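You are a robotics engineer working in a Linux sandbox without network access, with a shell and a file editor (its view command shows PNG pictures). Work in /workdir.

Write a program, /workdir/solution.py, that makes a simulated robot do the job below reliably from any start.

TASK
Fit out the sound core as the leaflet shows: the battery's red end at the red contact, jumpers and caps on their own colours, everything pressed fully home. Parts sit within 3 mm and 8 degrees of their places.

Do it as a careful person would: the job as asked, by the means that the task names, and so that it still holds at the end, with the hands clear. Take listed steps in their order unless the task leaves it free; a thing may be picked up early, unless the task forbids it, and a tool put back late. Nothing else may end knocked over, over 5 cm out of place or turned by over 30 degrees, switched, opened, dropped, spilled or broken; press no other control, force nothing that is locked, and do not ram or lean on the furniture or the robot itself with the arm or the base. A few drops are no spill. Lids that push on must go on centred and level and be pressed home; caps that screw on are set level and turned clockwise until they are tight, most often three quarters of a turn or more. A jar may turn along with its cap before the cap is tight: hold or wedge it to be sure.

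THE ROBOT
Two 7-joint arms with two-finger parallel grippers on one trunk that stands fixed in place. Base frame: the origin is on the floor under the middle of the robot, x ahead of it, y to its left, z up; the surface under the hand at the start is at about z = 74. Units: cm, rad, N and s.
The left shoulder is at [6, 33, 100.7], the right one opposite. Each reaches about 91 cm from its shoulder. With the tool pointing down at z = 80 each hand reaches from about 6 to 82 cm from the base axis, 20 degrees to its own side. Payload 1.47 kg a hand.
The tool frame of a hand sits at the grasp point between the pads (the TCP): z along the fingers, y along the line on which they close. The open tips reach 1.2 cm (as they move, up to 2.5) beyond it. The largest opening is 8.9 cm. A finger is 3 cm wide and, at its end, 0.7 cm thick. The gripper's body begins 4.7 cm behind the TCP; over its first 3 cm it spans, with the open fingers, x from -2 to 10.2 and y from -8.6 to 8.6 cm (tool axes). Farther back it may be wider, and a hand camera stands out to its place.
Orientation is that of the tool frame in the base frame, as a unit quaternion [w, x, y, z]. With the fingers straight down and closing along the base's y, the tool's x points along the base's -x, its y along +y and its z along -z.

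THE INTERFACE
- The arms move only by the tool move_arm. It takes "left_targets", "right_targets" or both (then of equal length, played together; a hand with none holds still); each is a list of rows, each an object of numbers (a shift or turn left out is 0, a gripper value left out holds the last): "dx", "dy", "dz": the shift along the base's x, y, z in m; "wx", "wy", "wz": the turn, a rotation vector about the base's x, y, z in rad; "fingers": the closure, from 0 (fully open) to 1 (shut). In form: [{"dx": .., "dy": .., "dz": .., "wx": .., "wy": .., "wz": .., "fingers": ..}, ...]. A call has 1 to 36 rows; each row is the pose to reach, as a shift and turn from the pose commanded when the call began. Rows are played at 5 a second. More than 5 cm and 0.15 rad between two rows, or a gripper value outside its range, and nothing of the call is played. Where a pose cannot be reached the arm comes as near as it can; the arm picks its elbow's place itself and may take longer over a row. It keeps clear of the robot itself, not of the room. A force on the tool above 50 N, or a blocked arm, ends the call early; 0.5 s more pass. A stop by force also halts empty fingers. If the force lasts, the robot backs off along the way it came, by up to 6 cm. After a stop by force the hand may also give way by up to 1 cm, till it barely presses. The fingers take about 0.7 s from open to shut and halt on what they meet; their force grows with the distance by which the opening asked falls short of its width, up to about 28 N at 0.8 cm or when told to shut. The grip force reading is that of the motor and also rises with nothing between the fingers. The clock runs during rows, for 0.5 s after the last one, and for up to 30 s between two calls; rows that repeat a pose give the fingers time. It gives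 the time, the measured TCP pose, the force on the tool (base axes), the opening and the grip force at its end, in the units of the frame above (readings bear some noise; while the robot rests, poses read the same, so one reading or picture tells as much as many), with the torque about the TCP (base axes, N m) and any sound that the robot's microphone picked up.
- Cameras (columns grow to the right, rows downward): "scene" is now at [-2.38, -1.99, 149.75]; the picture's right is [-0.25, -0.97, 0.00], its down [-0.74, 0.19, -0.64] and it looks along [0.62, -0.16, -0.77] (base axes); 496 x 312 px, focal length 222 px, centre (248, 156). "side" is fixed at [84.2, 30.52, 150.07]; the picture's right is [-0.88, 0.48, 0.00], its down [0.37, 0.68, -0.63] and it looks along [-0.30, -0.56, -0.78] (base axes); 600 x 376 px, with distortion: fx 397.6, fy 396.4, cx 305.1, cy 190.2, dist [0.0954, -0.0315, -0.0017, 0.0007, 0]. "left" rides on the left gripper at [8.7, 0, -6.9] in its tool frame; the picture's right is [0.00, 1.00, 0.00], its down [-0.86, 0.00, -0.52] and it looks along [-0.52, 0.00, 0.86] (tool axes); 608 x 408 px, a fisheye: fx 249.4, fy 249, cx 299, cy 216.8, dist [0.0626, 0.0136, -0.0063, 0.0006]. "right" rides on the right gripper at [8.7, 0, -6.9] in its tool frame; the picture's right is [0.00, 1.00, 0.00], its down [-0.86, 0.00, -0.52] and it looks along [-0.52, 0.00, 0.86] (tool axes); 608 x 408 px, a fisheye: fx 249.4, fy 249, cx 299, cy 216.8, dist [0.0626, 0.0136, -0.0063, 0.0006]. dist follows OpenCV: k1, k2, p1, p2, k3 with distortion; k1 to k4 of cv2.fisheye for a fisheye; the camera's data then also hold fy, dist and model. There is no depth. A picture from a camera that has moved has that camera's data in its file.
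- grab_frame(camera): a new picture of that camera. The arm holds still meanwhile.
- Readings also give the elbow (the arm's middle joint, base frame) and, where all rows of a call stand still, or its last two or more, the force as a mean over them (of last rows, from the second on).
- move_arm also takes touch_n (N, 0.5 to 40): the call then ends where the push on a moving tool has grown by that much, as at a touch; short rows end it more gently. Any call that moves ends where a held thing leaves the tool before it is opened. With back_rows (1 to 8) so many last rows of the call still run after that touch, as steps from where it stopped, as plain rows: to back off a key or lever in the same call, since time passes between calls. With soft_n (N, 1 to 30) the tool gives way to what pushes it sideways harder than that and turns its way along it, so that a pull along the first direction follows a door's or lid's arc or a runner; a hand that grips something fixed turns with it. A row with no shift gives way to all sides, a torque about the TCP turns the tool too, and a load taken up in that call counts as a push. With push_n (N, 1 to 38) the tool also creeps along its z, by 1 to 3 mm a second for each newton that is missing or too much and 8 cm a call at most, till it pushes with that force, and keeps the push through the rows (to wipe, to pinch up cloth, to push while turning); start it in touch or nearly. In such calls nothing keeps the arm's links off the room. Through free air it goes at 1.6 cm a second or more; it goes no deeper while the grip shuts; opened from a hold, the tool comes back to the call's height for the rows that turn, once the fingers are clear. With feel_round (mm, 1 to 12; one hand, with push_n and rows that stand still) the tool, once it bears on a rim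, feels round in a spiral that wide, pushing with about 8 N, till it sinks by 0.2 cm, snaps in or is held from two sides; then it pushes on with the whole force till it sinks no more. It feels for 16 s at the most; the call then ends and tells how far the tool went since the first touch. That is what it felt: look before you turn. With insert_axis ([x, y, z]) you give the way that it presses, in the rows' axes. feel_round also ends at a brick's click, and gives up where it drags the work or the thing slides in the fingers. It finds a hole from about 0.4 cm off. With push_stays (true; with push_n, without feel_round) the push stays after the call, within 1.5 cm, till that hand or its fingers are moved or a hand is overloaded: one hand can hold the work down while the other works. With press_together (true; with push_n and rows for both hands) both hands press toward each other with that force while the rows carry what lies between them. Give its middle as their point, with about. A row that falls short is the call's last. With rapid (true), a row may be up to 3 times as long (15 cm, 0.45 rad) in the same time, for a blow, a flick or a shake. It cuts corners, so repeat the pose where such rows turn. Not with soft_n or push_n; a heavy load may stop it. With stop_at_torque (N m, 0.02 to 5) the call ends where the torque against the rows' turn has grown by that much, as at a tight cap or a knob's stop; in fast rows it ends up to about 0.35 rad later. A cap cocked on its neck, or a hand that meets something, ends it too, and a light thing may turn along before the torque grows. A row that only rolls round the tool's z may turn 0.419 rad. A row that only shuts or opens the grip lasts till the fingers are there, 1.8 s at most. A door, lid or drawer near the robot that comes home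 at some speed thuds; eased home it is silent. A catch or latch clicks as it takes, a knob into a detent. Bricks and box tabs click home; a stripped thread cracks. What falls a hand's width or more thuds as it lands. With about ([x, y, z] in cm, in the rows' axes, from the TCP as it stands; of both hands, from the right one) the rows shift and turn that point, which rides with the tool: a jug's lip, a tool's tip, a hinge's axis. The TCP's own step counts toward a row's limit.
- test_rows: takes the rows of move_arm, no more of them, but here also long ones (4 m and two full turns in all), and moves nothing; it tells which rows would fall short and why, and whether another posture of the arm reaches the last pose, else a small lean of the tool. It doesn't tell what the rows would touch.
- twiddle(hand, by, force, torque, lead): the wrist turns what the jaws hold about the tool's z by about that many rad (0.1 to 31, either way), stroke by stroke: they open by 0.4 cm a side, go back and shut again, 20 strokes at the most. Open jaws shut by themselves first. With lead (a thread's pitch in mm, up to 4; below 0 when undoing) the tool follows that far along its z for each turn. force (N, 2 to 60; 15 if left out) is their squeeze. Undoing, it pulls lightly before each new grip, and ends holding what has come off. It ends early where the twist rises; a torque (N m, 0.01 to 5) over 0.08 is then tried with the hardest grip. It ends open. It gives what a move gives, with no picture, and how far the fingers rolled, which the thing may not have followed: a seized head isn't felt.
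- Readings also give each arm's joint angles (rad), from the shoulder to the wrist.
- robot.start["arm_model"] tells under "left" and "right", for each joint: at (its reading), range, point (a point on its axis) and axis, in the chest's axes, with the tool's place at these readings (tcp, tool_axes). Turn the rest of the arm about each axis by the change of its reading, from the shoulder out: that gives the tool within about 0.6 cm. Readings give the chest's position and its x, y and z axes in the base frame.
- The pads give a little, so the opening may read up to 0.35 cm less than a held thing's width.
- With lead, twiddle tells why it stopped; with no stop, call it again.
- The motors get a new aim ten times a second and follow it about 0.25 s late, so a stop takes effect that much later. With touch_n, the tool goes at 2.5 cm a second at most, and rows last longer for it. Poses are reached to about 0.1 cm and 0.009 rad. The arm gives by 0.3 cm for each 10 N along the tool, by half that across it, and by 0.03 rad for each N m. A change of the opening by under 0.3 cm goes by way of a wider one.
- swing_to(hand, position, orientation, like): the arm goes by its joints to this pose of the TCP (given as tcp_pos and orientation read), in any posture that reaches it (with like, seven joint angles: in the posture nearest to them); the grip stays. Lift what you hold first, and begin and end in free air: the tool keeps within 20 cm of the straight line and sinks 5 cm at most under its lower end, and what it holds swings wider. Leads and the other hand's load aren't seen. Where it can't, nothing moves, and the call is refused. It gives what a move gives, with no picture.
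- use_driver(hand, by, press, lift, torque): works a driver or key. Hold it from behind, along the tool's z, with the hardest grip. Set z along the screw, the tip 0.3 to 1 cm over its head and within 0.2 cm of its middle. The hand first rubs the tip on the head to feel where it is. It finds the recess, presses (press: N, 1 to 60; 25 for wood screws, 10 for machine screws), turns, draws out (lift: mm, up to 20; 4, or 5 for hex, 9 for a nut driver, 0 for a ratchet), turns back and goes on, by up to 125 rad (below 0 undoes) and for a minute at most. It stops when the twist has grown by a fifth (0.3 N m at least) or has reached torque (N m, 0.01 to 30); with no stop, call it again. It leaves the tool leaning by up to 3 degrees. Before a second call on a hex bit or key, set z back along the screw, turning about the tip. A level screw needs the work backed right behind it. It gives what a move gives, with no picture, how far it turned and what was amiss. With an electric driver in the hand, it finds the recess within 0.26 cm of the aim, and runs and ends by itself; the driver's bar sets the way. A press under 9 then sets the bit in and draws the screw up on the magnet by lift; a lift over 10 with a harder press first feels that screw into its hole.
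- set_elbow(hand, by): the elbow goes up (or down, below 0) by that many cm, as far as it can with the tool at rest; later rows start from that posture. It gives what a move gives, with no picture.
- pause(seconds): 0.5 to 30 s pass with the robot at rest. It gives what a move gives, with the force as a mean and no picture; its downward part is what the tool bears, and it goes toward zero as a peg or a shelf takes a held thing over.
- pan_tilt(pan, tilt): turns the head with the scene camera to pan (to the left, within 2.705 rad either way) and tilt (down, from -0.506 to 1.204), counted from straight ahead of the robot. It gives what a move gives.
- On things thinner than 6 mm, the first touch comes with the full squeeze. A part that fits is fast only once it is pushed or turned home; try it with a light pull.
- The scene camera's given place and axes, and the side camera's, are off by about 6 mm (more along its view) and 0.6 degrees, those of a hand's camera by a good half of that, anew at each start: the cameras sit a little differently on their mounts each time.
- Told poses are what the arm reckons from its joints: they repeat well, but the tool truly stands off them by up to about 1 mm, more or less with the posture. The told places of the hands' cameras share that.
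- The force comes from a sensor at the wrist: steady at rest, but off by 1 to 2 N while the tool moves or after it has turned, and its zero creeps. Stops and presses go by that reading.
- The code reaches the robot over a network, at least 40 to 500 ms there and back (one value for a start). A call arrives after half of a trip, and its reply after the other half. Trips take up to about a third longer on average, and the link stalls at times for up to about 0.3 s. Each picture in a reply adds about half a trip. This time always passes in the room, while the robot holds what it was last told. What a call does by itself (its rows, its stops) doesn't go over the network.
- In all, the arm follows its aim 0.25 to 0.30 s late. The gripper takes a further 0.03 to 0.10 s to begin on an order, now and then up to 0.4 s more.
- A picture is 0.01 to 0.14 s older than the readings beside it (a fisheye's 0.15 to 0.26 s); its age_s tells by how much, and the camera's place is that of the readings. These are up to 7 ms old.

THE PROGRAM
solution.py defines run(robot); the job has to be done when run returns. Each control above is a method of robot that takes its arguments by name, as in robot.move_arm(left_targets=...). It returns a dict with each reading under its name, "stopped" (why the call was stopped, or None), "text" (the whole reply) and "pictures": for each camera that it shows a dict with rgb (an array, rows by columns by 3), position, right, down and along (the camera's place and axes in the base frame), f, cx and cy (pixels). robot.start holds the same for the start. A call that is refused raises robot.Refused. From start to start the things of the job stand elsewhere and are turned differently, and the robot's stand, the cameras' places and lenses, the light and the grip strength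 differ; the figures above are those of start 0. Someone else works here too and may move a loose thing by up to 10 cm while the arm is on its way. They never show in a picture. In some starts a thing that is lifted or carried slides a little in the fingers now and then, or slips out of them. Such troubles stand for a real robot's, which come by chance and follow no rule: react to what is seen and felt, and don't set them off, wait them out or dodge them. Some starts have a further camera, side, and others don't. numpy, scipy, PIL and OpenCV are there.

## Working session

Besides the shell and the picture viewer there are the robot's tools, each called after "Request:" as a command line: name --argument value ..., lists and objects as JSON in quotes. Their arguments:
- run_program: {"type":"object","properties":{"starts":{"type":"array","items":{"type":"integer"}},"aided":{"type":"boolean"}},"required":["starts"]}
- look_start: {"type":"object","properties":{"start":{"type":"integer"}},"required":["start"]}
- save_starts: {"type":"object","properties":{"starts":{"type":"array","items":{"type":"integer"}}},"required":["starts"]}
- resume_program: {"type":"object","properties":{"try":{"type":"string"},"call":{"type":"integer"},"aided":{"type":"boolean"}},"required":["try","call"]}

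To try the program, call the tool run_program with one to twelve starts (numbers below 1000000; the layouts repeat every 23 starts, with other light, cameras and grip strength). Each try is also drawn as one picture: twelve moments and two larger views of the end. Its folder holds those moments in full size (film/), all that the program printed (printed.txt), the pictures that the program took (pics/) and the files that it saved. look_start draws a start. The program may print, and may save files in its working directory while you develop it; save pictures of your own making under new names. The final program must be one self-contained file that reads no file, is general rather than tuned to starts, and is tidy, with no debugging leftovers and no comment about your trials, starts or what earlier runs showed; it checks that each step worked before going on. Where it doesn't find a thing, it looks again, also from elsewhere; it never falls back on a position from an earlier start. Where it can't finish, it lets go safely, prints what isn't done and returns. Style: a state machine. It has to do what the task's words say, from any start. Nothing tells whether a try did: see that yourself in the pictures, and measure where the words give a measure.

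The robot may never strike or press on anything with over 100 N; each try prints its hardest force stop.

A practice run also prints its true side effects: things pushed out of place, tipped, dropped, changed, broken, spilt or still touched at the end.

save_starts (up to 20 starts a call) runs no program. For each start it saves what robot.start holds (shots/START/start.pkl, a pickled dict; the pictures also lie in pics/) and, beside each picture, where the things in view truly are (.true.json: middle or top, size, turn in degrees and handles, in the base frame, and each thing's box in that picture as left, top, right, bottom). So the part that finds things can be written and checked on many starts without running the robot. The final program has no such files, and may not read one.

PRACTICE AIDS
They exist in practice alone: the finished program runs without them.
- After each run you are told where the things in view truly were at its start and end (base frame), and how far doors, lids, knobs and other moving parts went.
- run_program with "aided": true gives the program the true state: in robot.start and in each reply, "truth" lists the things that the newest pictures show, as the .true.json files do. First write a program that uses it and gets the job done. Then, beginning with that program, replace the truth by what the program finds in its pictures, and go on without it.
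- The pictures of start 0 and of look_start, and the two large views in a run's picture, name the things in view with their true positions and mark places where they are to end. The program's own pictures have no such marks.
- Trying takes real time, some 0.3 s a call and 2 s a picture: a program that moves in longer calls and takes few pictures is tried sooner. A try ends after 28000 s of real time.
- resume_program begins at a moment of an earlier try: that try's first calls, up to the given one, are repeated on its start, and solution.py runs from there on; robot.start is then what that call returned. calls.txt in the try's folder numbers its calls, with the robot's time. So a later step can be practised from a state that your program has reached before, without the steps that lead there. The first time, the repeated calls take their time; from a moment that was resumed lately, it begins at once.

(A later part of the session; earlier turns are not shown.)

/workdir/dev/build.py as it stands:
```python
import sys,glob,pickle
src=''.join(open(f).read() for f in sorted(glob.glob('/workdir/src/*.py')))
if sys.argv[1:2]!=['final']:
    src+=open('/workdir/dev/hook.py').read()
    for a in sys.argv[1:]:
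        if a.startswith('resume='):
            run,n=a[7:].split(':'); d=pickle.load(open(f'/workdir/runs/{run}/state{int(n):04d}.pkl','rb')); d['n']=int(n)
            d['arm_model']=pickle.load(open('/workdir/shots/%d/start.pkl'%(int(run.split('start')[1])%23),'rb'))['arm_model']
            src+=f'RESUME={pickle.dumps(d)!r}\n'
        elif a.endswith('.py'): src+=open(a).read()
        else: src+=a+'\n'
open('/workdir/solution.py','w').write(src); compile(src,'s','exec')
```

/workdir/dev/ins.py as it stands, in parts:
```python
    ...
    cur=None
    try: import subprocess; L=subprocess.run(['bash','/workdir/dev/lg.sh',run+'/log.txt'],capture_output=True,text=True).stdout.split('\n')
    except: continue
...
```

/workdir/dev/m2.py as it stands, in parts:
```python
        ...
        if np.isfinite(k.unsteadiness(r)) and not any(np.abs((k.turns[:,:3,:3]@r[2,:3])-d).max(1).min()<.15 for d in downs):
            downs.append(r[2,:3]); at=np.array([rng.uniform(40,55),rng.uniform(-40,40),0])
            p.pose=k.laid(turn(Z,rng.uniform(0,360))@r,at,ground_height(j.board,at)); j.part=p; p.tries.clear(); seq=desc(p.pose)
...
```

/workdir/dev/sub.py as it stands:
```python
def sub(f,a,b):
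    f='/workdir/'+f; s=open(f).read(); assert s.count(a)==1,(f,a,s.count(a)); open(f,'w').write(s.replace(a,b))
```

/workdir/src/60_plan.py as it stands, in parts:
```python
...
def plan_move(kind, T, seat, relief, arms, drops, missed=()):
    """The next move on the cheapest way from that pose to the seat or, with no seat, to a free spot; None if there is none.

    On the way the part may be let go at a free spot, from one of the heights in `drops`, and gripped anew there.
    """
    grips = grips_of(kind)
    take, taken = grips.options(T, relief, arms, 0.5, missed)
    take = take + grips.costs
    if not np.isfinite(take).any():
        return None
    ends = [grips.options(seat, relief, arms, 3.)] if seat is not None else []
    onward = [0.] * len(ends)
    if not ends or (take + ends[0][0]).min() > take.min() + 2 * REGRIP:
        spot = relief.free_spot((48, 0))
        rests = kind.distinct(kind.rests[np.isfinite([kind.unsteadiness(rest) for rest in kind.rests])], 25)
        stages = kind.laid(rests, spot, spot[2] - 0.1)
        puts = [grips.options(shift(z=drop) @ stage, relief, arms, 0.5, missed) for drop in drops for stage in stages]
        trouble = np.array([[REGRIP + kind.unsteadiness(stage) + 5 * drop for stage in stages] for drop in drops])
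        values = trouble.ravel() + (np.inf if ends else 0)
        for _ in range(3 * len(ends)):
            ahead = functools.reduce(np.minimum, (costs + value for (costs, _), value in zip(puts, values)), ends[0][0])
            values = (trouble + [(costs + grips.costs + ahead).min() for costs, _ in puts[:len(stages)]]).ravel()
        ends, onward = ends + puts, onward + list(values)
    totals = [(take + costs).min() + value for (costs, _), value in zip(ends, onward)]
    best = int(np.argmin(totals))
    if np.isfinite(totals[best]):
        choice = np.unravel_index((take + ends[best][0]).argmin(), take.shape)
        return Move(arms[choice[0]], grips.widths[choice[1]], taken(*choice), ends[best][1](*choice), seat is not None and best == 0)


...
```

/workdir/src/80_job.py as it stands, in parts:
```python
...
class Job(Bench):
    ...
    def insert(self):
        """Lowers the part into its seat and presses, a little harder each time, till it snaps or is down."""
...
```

```bash
cd /workdir; python - <<'EOF'
import sys; sys.path.insert(0,'/workdir/dev')
from sub import sub
sub('src/60_plan.py','+ 5 * drop for','+ 10 * drop ** 2 for')
EOF
cd runs; cat ../dev/lg.sh; bash ../dev/lg.sh 026_start5/log.txt | cut -c1-150 | tail -45; ls 026_start5/state*; cd ../dev; sed -i 's/at=np.array(\[rng.uniform(40,55),rng.uniform(-40,40),0\])/at=np.array([rng.uniform(36,44),rng.uniform(-40,40),0])/' m2.py; export OMP_NUM_THREADS=1 OPENBLAS_NUM_THREADS=1; timeout 300 python m2.py 3 crystal lens | grep '0y'
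```

```text
#!/bin/bash
sed -e 's/  */ /g; s/\[ /[/g; s/ \]/]/g; s/move_ //; s/np.float64//g' -e "s/'//g; s/, soft_n: 2//; s/ real=[0-9]*//; s/\([^0-9]\)0\./\1./g; s/ (left hand)//; s/ (right hand)//; s/heard: //g; s/{push_n: \([0-9]*\)}/P\1/; s/{touch_n: \([0-9]*\)}/T\1/; s/{} /G /; s/-\.\([] ]\)/.\1/g" "$@"
nudge [crystal] #692 t=1593
 #695 T3 F [-.2 . .7] o .0 TOUCH
search [crystal] #695 t=1619
 q [.64] missing []
plan [crystal] #745 t=1685
nudge [crystal] #745 t=1685
 #748 T3 F [-.2 -.1 .7] o .0 TOUCH
search [crystal] #748 t=1723
 q [.58] missing []
plan [crystal] #756 t=1737
nudge [crystal] #756 t=1737
 #759 T3 F [-.2 -.1 .6] o .0 TOUCH
search [crystal] #759 t=1769
 #782 swing {hand: left} F [.4 -.1 -.1] o 8.88 q [-1.09 -.18 .88 2.43 .55 1.06 -1.92] > [. -.11 -.01 2.4 .25 1.05 -1.07] 
 #812 swing {hand: right} F [-1.2 -.8 -.8] o 8.83 q [-.8 -.42 .81 2.66 .18 .78 1.41] > [.08 -.25 .02 2.6 -.26 .85 1.84] 
 q [.68, .6, .66, .64] missing []
plan [crystal] #814 t=1844
nudge [crystal] #814 t=1844
 #817 T3 F [. . .4] o .0 TOUCH
search [crystal] #817 t=1886
 #823 swing {hand: left} F [.8 -.2 -.4] o 8.88 q [-.04 .39 .87 1.97 -.51 1.01 -.07] > [.76 .26 -.01 2.01 -.19 .93 -.93] 
 q [.6] missing []
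plan [crystal] #827 t=1903
nudge [crystal] #827 t=1903
 #830 T3 F [. -.2 .6] o .0 TOUCH
search [crystal] #830 t=1934
 q [.63] missing []
plan [crystal] #880 t=2000
nudge [crystal] #880 t=2000
 #883 T3 F [-.3 .1 1.1] o .0 TOUCH
search [crystal] #883 t=2041
 q [.59] missing []
plan [crystal] #891 t=2056
nudge [crystal] #891 t=2056
 #894 T3 F [.1 . .7] o .0 TOUCH
search [crystal] #894 t=2089
 #944 swing {hand: right} F [-1.1 -1.1 -.3] o 8.88 q [-.71 -.38 .77 2.64 .1 .8 1.52] > [.13 -.23 .02 2.58 -.28 .87 1.91] 
 q [.69, .63, .65, .63] missing []
plan [crystal] #946 t=2158
nudge [crystal] #946 t=2158
 #949 T3 F [-.2 -.1 1.] o .0 TOUCH
search [crystal] #949 t=2200
 q [] missing [crystal]
finish [crystal] #949 t=2200
END 951 cpu=254
026_start5/state0577.pkl
026_start5/state0587.pkl
026_start5/state0639.pkl
026_start5/state0642.pkl
026_start5/state0654.pkl
026_start5/state0663.pkl
026_start5/state0680.pkl
026_start5/state0686.pkl
026_start5/state0692.pkl
026_start5/state0695.pkl
026_start5/state0745.pkl
026_start5/state0748.pkl
026_start5/state0756.pkl
026_start5/state0759.pkl
026_start5/state0814.pkl
026_start5/state0817.pkl
026_start5/state0827.pkl
026_start5/state0830.pkl
026_start5/state0880.pkl
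026_start5/state0883.pkl
026_start5/state0891.pkl
026_start5/state0894.pkl
026_start5/state0946.pkl
026_start5/state0949.pkl
crystal 0/0y-72 seat(15>15) | 0/-90y156 (-30>60 d0.9 30s) seat(0>-0) | -90/0y-174 (-0>30 d0.4 30s) (60>-30 d0.4 29s) seat(0>-0)
lens 0/0y1 seat(0>-0) | -90/0y113 (60>-30 d-0.1 8s) seat(-0>-0)
```

```bash
cd /workdir; bash dev/lg.sh runs/026_start5/log.txt | cut -c1-150 | head -32; python dev/build.py resume=025_start5:577
```

```text
/workdir/runs/026_start5 None
search [crystal] #577 t=1343
 #579 swing {hand: right} F [. . .3] o 8.88 q [.91 .76 -.93 1.58 .69 1.1 1.72] > [.3 .55 -.02 1.58 -.12 1.01 2.07] 
 q [.57] missing []
plan [crystal] #587 t=1368
search [crystal] #587 t=1368
 #610 swing {hand: left} F [.1 -.4 -.4] o 8.88 q [-.23 .08 .86 2.27 -.33 .99 2.4] > [.64 .08 .04 2.23 -.22 .97 2.38] 
 q [.68, .59, .64, .57] missing []
plan [crystal] #639 t=1444
nudge [crystal] #639 t=1444
 #641 T3 F [.4 -.8 -.2] o .0 
 #642 T3 F [. -.1 .] o .0 TOUCH
search [crystal] #642 t=1460
 #646 swing {hand: right} F [-.3 -.5 -.6] o .0 q [-.35 .82 .86 1.38 -.85 1.31 .05] > [.19 .62 .01 1.44 -.24 1.07 -.87] 
 q [.53] missing []
plan [crystal] #654 t=1482
 right 1.4 -13/15y65 > 45/0y-30 False
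pick [crystal] #654 t=1482
 #658 T5 F [-.1 .2 -.2] o 1.96 
 #659 G F [-.2 .2 .5] o 1.4 
 hover q.40 [. -.01 .] [. . .2]
carry [crystal] #659 t=1509
set_down [crystal] #661 t=1514
 #662 T4 F [-.1 . .8] o 1.4 TOUCH
 #663 G F [-.3 -.2 .5] o 1.96 
inspect [crystal] #663 t=1519
 q [.54] [-15.56 -18.87 -.48] -90/-0y-133
plan [crystal] #671 t=1537
 left 1.4 -30/0y-32 > 60/0y60 False
pick [crystal] #671 t=1537
 #674 T5 F [.2 .1 .8] o 1.96 
 #675 G F [.1 .1 .2] o 1.4 
```

Request:
resume_program --try "025_start5" --call 576 --aided true

```text
start 5: the program ran to its end; ended at 1750 s after 190 calls; force stops 0; side effects: none; picture: runs/027_start5/film.png
truly, at the start (base frame, cm): speaker middle [69.6, 12.4, 76.4], turned 158.0 degrees; lens block middle [50.9, -30.6, 75.3], turned 54.0 degrees; copper light module middle [49.0, -43.5, 75.2], turned -100.0 degrees; purple crystal middle [53.9, -20.5, 76.4], turned 52.0 degrees; crystal cage middle [67.0, -37.6, 77.0], turned 7.0 degrees; green battery middle [64.3, 4.7, 76.0], turned 125.0 degrees; battery clip middle [73.4, 23.3, 75.1], turned 82.0 degrees; battery clip middle [50.4, -8.0, 75.1], turned -26.0 degrees; sound card middle [77.3, -16.2, 76.0], turned 12.0 degrees; red jumper middle [69.8, 22.0, 74.6], turned -91.0 degrees; white jumper middle [70.5, 0.0, 76.1], turned -167.0 degrees; cutoff pin middle [77.1, 2.9, 76.1], turned 153.0 degrees; switch block middle [55.8, -4.2, 76.2], turned -72.0 degrees; orange button cap middle [55.9, -36.9, 75.7], turned 59.0 degrees; blue button cap middle [61.5, -38.7, 75.7], turned 155.0 degrees; core spine middle [65.8, -15.2, 76.2], turned -90.0 degrees
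truly, at the end (base frame, cm): speaker middle [66.0, -1.4, 77.0], turned 90.0 degrees; lens block middle [65.8, -29.4, 77.0], turned 89.0 degrees; copper light module middle [65.8, -27.1, 76.9], turned 89.0 degrees; purple crystal middle [65.8, -23.8, 77.0], turned 27.0 degrees; crystal cage middle [65.8, -23.8, 77.7], turned 29.0 degrees; green battery middle [65.9, -6.0, 76.6], turned -90.0 degrees; battery clip middle [65.9, -4.1, 76.8], turned 89.0 degrees; battery clip middle [65.9, -7.9, 76.8], turned 90.0 degrees; sound card middle [65.9, -12.6, 76.7], turned -91.0 degrees; red jumper middle [65.9, -11.2, 78.0], turned -90.0 degrees; white jumper middle [65.9, -14.0, 78.0], turned 89.0 degrees; cutoff pin middle [65.8, -16.4, 77.1], turned 161.0 degrees; switch block middle [65.8, -19.8, 76.9], turned -91.0 degrees; orange button cap middle [65.8, -18.7, 77.9], turned -130.0 degrees; blue button cap middle [65.8, -20.9, 77.9], turned 126.0 degrees
Mishap: the cage has slid in the fingers.
```

```bash
cd /workdir; bash dev/lg.sh runs/027_start5/log.txt | cut -c1-150 | head -90
```

```text
/workdir/runs/027_start5 None
search [crystal] #577 t=1343
 #579 swing {hand: right} F [-.4 .2 .2] o 8.88 q [.91 .76 -.92 1.57 .68 1.1 1.72] > [.3 .54 -.02 1.59 -.12 1.01 2.07] 
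 q [.56] missing []
plan [crystal] #587 t=1369
search [crystal] #587 t=1369
 #612 swing {hand: left} F [.1 -.4 -.5] o 8.88 q [-.21 .17 .97 2.19 -.32 1. 2.52] > [.7 .1 .04 2.19 -.16 .98 2.4] 
 q [.68, .59, .64, .58] missing []
plan [crystal] #639 t=1447
nudge [crystal] #639 t=1447
 #641 T3 F [.3 .2 .5] o .0 
 #642 T3 F [-.3 . -.5] o .0 TOUCH
search [crystal] #642 t=1465
 #646 swing {hand: right} F [-.7 -.6 -.6] o .0 q [-.36 .81 .87 1.39 -.86 1.31 .07] > [.2 .62 .01 1.45 -.24 1.07 -.85] 
 q [.51] missing []
plan [crystal] #654 t=1490
 right 1.4 29/4y-97 > -30/0y60 False
pick [crystal] #654 t=1490
 #657 T5 F [-.1 .1 .1] o 1.96 
 #658 G F [-.1 .1 .3] o 1.4 
 hover q.54 [.02 .06 .] [. . .]
carry [crystal] #658 t=1526
set_down [crystal] #661 t=1534
 #662 T4 F [-.1 .3 -.3] o 1.4 
 #663 {touch_n: 2.5} F [-.1 -.4 .5] o 1.4 TOUCH
 #664 G F [-.1 -.1 .3] o 1.96 
inspect [crystal] #664 t=1540
 q [.63] [-15.11 -17.89 .24] 0/-0y32
plan [crystal] #671 t=1554
 right 1.4 0/0y32 > 0/-0y90 True
pick [crystal] #671 t=1554
 #675 T5 F [-.2 -.1 -.1] o 1.96 
 #676 G F [.1 .1 .2] o 1.4 
 hover q.61 [-.04 . .] [. . -.3]
carry [crystal] #676 t=1570
align [crystal] #678 t=1575
 #679 T4 F [-.1 -.1 -.3] o 1.4 
 #680 hold q.46 slide -.00 [. .02 .] true [-.01 -.01 .08] 1
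 spine a.60 [-.02 -.13 .04] [-.1 .2 -.8]
insert [crystal] #680 t=1578
 #681 T4 F [-.1 . -.2] o 1.4 rel [-.02 .04 .91] .1d 
 #682 T3 F [-.2 -.1 .5] o 1.4 rel [-.01 .01 .04] .1d TOUCH
 #683 P7 F [.4 .2 5.3] o 1.4 rel [-.01 .05 .03] .3d 
 #684 G F [.1 -.4 .1] o 1.96 rel [-.01 .05 .04] .2d 
check [crystal] #684 t=1586
 spine a.59 [-.06 -.13 .02] [-.1 .3 -.7]
 #687 seated q.48 h.06 true [.02 .12 -.01] 27.0 0
plan [light module] #687 t=1589
 right 2.39 -0/0y-100 > 0/-0y89 True
pick [light module] #687 t=1589
 #691 T5 F [-.2 . .2] o 2.97 
 #692 G F [-.2 .2 .5] o 2.39 
 hover q.71 [-.01 . .] [. . .]
carry [light module] #692 t=1603
align [light module] #695 t=1612
 #696 T4 F [.1 . -.5] o 2.39 
 #697 hold q.55 slide .03 [.03 . .02] true [-.03 -.03 -.05] 0
 spine a.67 [-.03 -.15 .] [-.2 .3 -.8]
insert [light module] #697 t=1614
 #698 T4 F [.6 .2 -.4] o 2.39 rel [-.05 -.02 1.17] .1d 
 #699 T3 F [. .2 -.2] o 2.39 rel [.06 . .] .6d TOUCH
 #700 P7 F [-1.5 -.2 5.9] o 2.39 rel [.03 .07 -.02] .4d 
 #701 G F [-.1 . .] o 2.99 rel [.02 .06 -.01] .4d 
check [light module] #701 t=1623
 spine a.64 [. -.13 -.02] [-.1 . -.7]
 #704 seated q.56 h.11 true [-.04 .04 .02] 89.0 0
plan [lens] #704 t=1626
 right 2.58 0/0y55 > -0/-0y89 True
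pick [lens] #704 t=1626
 #707 T5 F [-.2 .1 .1] o 3.2 
 #708 G F [-.3 .2 .3] o 2.6 
 hover q.66 [.01 .01 .] [. . -.2]
carry [lens] #708 t=1635
align [lens] #710 t=1639
 #711 T4 F [-.3 -.2 .] o 2.6 
 #712 hold q.51 slide .00 [. . .] true [-.03 .07 .08] 1
 spine a.64 [-.01 -.14 .05] [-.1 . -.6]
insert [lens] #712 t=1642
 #713 T4 F [.1 .1 .4] o 2.6 rel [-.03 .03 1.16] .3d 
 #714 T3 F [-.3 -.2 2.1] o 2.6 rel [-.03 .04 .02] .2d 
 #715 P7 F [-1.8 -.3 7.7] o 2.6 rel [-.04 .09 .] .1d 
 #716 G F [.2 .1 -.4] o 3.2 rel [-.04 .07 .01] .1d 
check [lens] #716 t=1651
 spine a.65 [-.01 -.12 .02] [-.2 . -.5]
 #719 seated q.62 h-.01 true [.04 .03 -.01] 89.0 0
plan [cage] #719 t=1654
 right 2.8 0/-0y-7 > -0/-0y74 True
pick [cage] #719 t=1654
 #722 T5 F [.2 .4 -.2] o 3.4 
 #723 G F [-.2 . .] o 2.76 
```

```bash
cd /workdir; bash dev/lg.sh runs/027_start5/log.txt | cut -c1-150 | tail -n +91 | head -70
```

```text
 hover q.59 [-.01 -.03 .] [. . -.2]
carry [cage] #723 t=1665
align [cage] #725 t=1670
 #726 T4 F [-.1 .2 -.3] o 2.76 
 #727 hold q.27 slide .31 [.23 .04 .2] true [.02 .02 .48] 0
 MISHAP the cage has slid in the fingers
recover [cage] #727 t=1673
 #728 G F [-.3 .2 -.1] o 2.76 
put_back [cage] #728 t=1675
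carry [cage] #728 t=1675
set_down [cage] #730 t=1680
 #731 T4 F [-.2 -.2 .4] o 2.76 TOUCH
 #732 G F [. -.1 .1] o 3.45 
inspect [cage] #732 t=1684
 q [.6] [22.35 1.15 1.93] 0/0y4
plan [cage] #739 t=1697
 right 2.8 0/0y49 > -0/-0y74 True
pick [cage] #739 t=1697
 #742 T5 F [.1 .1 .3] o 3.36 
 #743 G F [. . .2] o 2.81 
 hover q.61 [.02 . .] [. . .8]
carry [cage] #743 t=1708
align [cage] #745 t=1712
 #746 T4 F [.2 .1 -.3] o 2.81 
 #747 hold q.40 slide -.00 [. .02 .] true [-.03 .06 .07] 0
 spine a.59 [-.02 -.03 .08] [-.2 .2 -.3]
insert [cage] #747 t=1715
 #748 T4 F [-.1 .1 -.2] o 2.81 rel [.06 .07 .97] .4d 
 #749 T3 F [-.3 -1. -.7] o 2.81 rel [-.02 -.03 .03] .2d TOUCH snap
 #750 G F [-.1 -.1 .] o 3.45 rel [-.01 -.02 .1] .3d 
check [cage] #750 t=1722
 spine a.58 [-.04 -.04 .07] [-.2 .4 -.2]
 #753 seated q.45 h.01 true [. .04 -.01] 29.0 0
review [] #753 t=1725
check [speaker] #755 t=1729
 spine a.53 [-.05 .09 .02] [.1 . -.4]
 #757 seated q.59 h.01 true [-.02 .06 .] 90.0 0
review [] #757 t=1731
check [light module] #759 t=1735
 spine a.59 [-.06 -.07 .03] [. . -.6]
 #761 seated q.65 h.08 true [.02 .07 -.03] 89.0 0
review [] #761 t=1737
check [lens] #763 t=1740
 spine a.56 [-.03 -.1 .06] [. . -.4]
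 #765 seated q.62 h-.03 true [.06 .11 -.05] 89.0 0
review [] #765 t=1742
finish [] #765 t=1742
END 767 cpu=72
```

```bash
cd /workdir; awk 'length>120 {print FILENAME":"FNR": "length}' src/*.py | cut -d/ -f2 | tr '\n' ' '; echo; python -c "import pyflakes" ; python -c "import pycodestyle"; cat dev/k2.py | head -40
```

```text
25_models.py:64: 122 25_models.py:81: 129 25_models.py:89: 121 40_colour.py:5: 129 40_colour.py:60: 121 40_colour.py:90: 122 40_colour.py:100: 122 40_colour.py:140: 123 40_colour.py:153: 165 42_board.py:6: 123 42_board.py:31: 127 44_search.py:7: 123 44_search.py:57: 124 44_search.py:65: 127 44_search.py:98: 139 44_search.py:104: 127 44_search.py:109: 133 50_arm.py:83: 130 50_arm.py:88: 122 50_arm.py:99: 124 50_arm.py:121: 137 60_plan.py:25: 126 60_plan.py:36: 132 60_plan.py:47: 126 60_plan.py:56: 124 60_plan.py:60: 124 60_plan.py:70: 127 60_plan.py:71: 134 60_plan.py:78: 122 60_plan.py:89: 122 60_plan.py:116: 126 60_plan.py:121: 121 60_plan.py:133: 124 60_plan.py:159: 133 60_plan.py:163: 122 60_plan.py:165: 133 60_plan.py:176: 130 70_bench.py:55: 129 70_bench.py:87: 121 70_bench.py:96: 123 70_bench.py:102: 123 70_bench.py:106: 129 70_bench.py:114: 121 70_bench.py:119: 136 70_bench.py:124: 126 70_bench.py:142: 125 80_job.py:252: 122 80_job.py:295: 123 
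# dry run of travel with a kinematic arm
from eng import *
class Fake:
    Refused=ValueError
    def __init__(s,start): s.start=start; s.sw=0; s.mv=0; s.t=0
def patch(j):
    r=j.robot
    def play(a,poses,opening=None,**o):
        r.mv+=1; r.t+=.2*len(poses)+.8
        for T in poses:
            for _ in range(4):
                (e,),(J,)=a.lack(a.joints[None],T[None]); a.joints=a.joints+J.T@np.linalg.solve(J@J.T+1e-4*np.eye(6),e)
            q=a.joints
            if abs(q[2])>1.1 or q[3]<.4 or q[5]<.2 or abs(q[6])>3 or abs(e).max()>.01: print('  BAD',r.tag,a.hand,q,T[:3,3]); break
        a.pose=a.told=poses[-1]
        if opening is not None: a.opening=opening
        return True
    def swing(a,T):
        q,ok=a.inverse(T[None]); r.sw+=1; r.t+=6; r.tags.append(r.tag)
        if not ok[0]: print('  swing unreachable',r.tag,q,T[:3,3])
        a.joints=q[0]; a.pose=a.told=T; return True
    Arm.play=play; Arm.swing=swing; Arm.picture=lambda a:None
boot=pickle.load(open('boot.pkl','rb')); cal=pickle.load(open('cal.pkl','rb'))
for s in eval(sys.argv[1]):
    r=Fake(geo.start(s)); r.tags=[]; r.tag='park'; j=Job(r); patch(j); S=cal[s][0]; j.set_board(S); t0=time.time()
    for a in j.arms: a.swing(PARKED[a.hand])
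    r.tag='tour'; j.tour(INNER_STOPS,21); n=len(j.views); r.tag='cal'
    for arm, side in zip(j.arms[::-1], (-1, 1)):
        at = apply(j.board, [np.clip(apply(inv(j.board), [60, 10 * side, 0])[0], -8, 8), 0, 1])
        for yaw in (-110, -35, 35, 110): j.look(at + 13.5 * Z + 7 * turn(Z, yaw)[:3, 0], at, [arm], [yaw - 15, yaw, yaw + 15])
    n=(n,len(j.views)); B=[[t['kind'],T] for t,T,a,i in boot[s]]
    for p in j.parts: b=[b for b in B if b[0]==p.kind.name][0]; B=[x for x in B if x is not b]; p.pose=b[1]
    out=[]
    for p in j.parts:
        j.part=p; k=p.kind
        for it in range(4):
            r.tag='insp '+k.name
            if it: j.look_round(p.middle,13.5,(105,255))
            j.plan(); m=j.move
            if m is None: out.append(k.name+' NONE'); breakTraceback (most recent call last):
  File "<string>", line 1, in <module>
    import pyflakes
ModuleNotFoundError: No module named 'pyflakes'
Traceback (most recent call last):
  File "<string>", line 1, in <module>
    import pycodestyle
ModuleNotFoundError: No module named 'pycodestyle'
```

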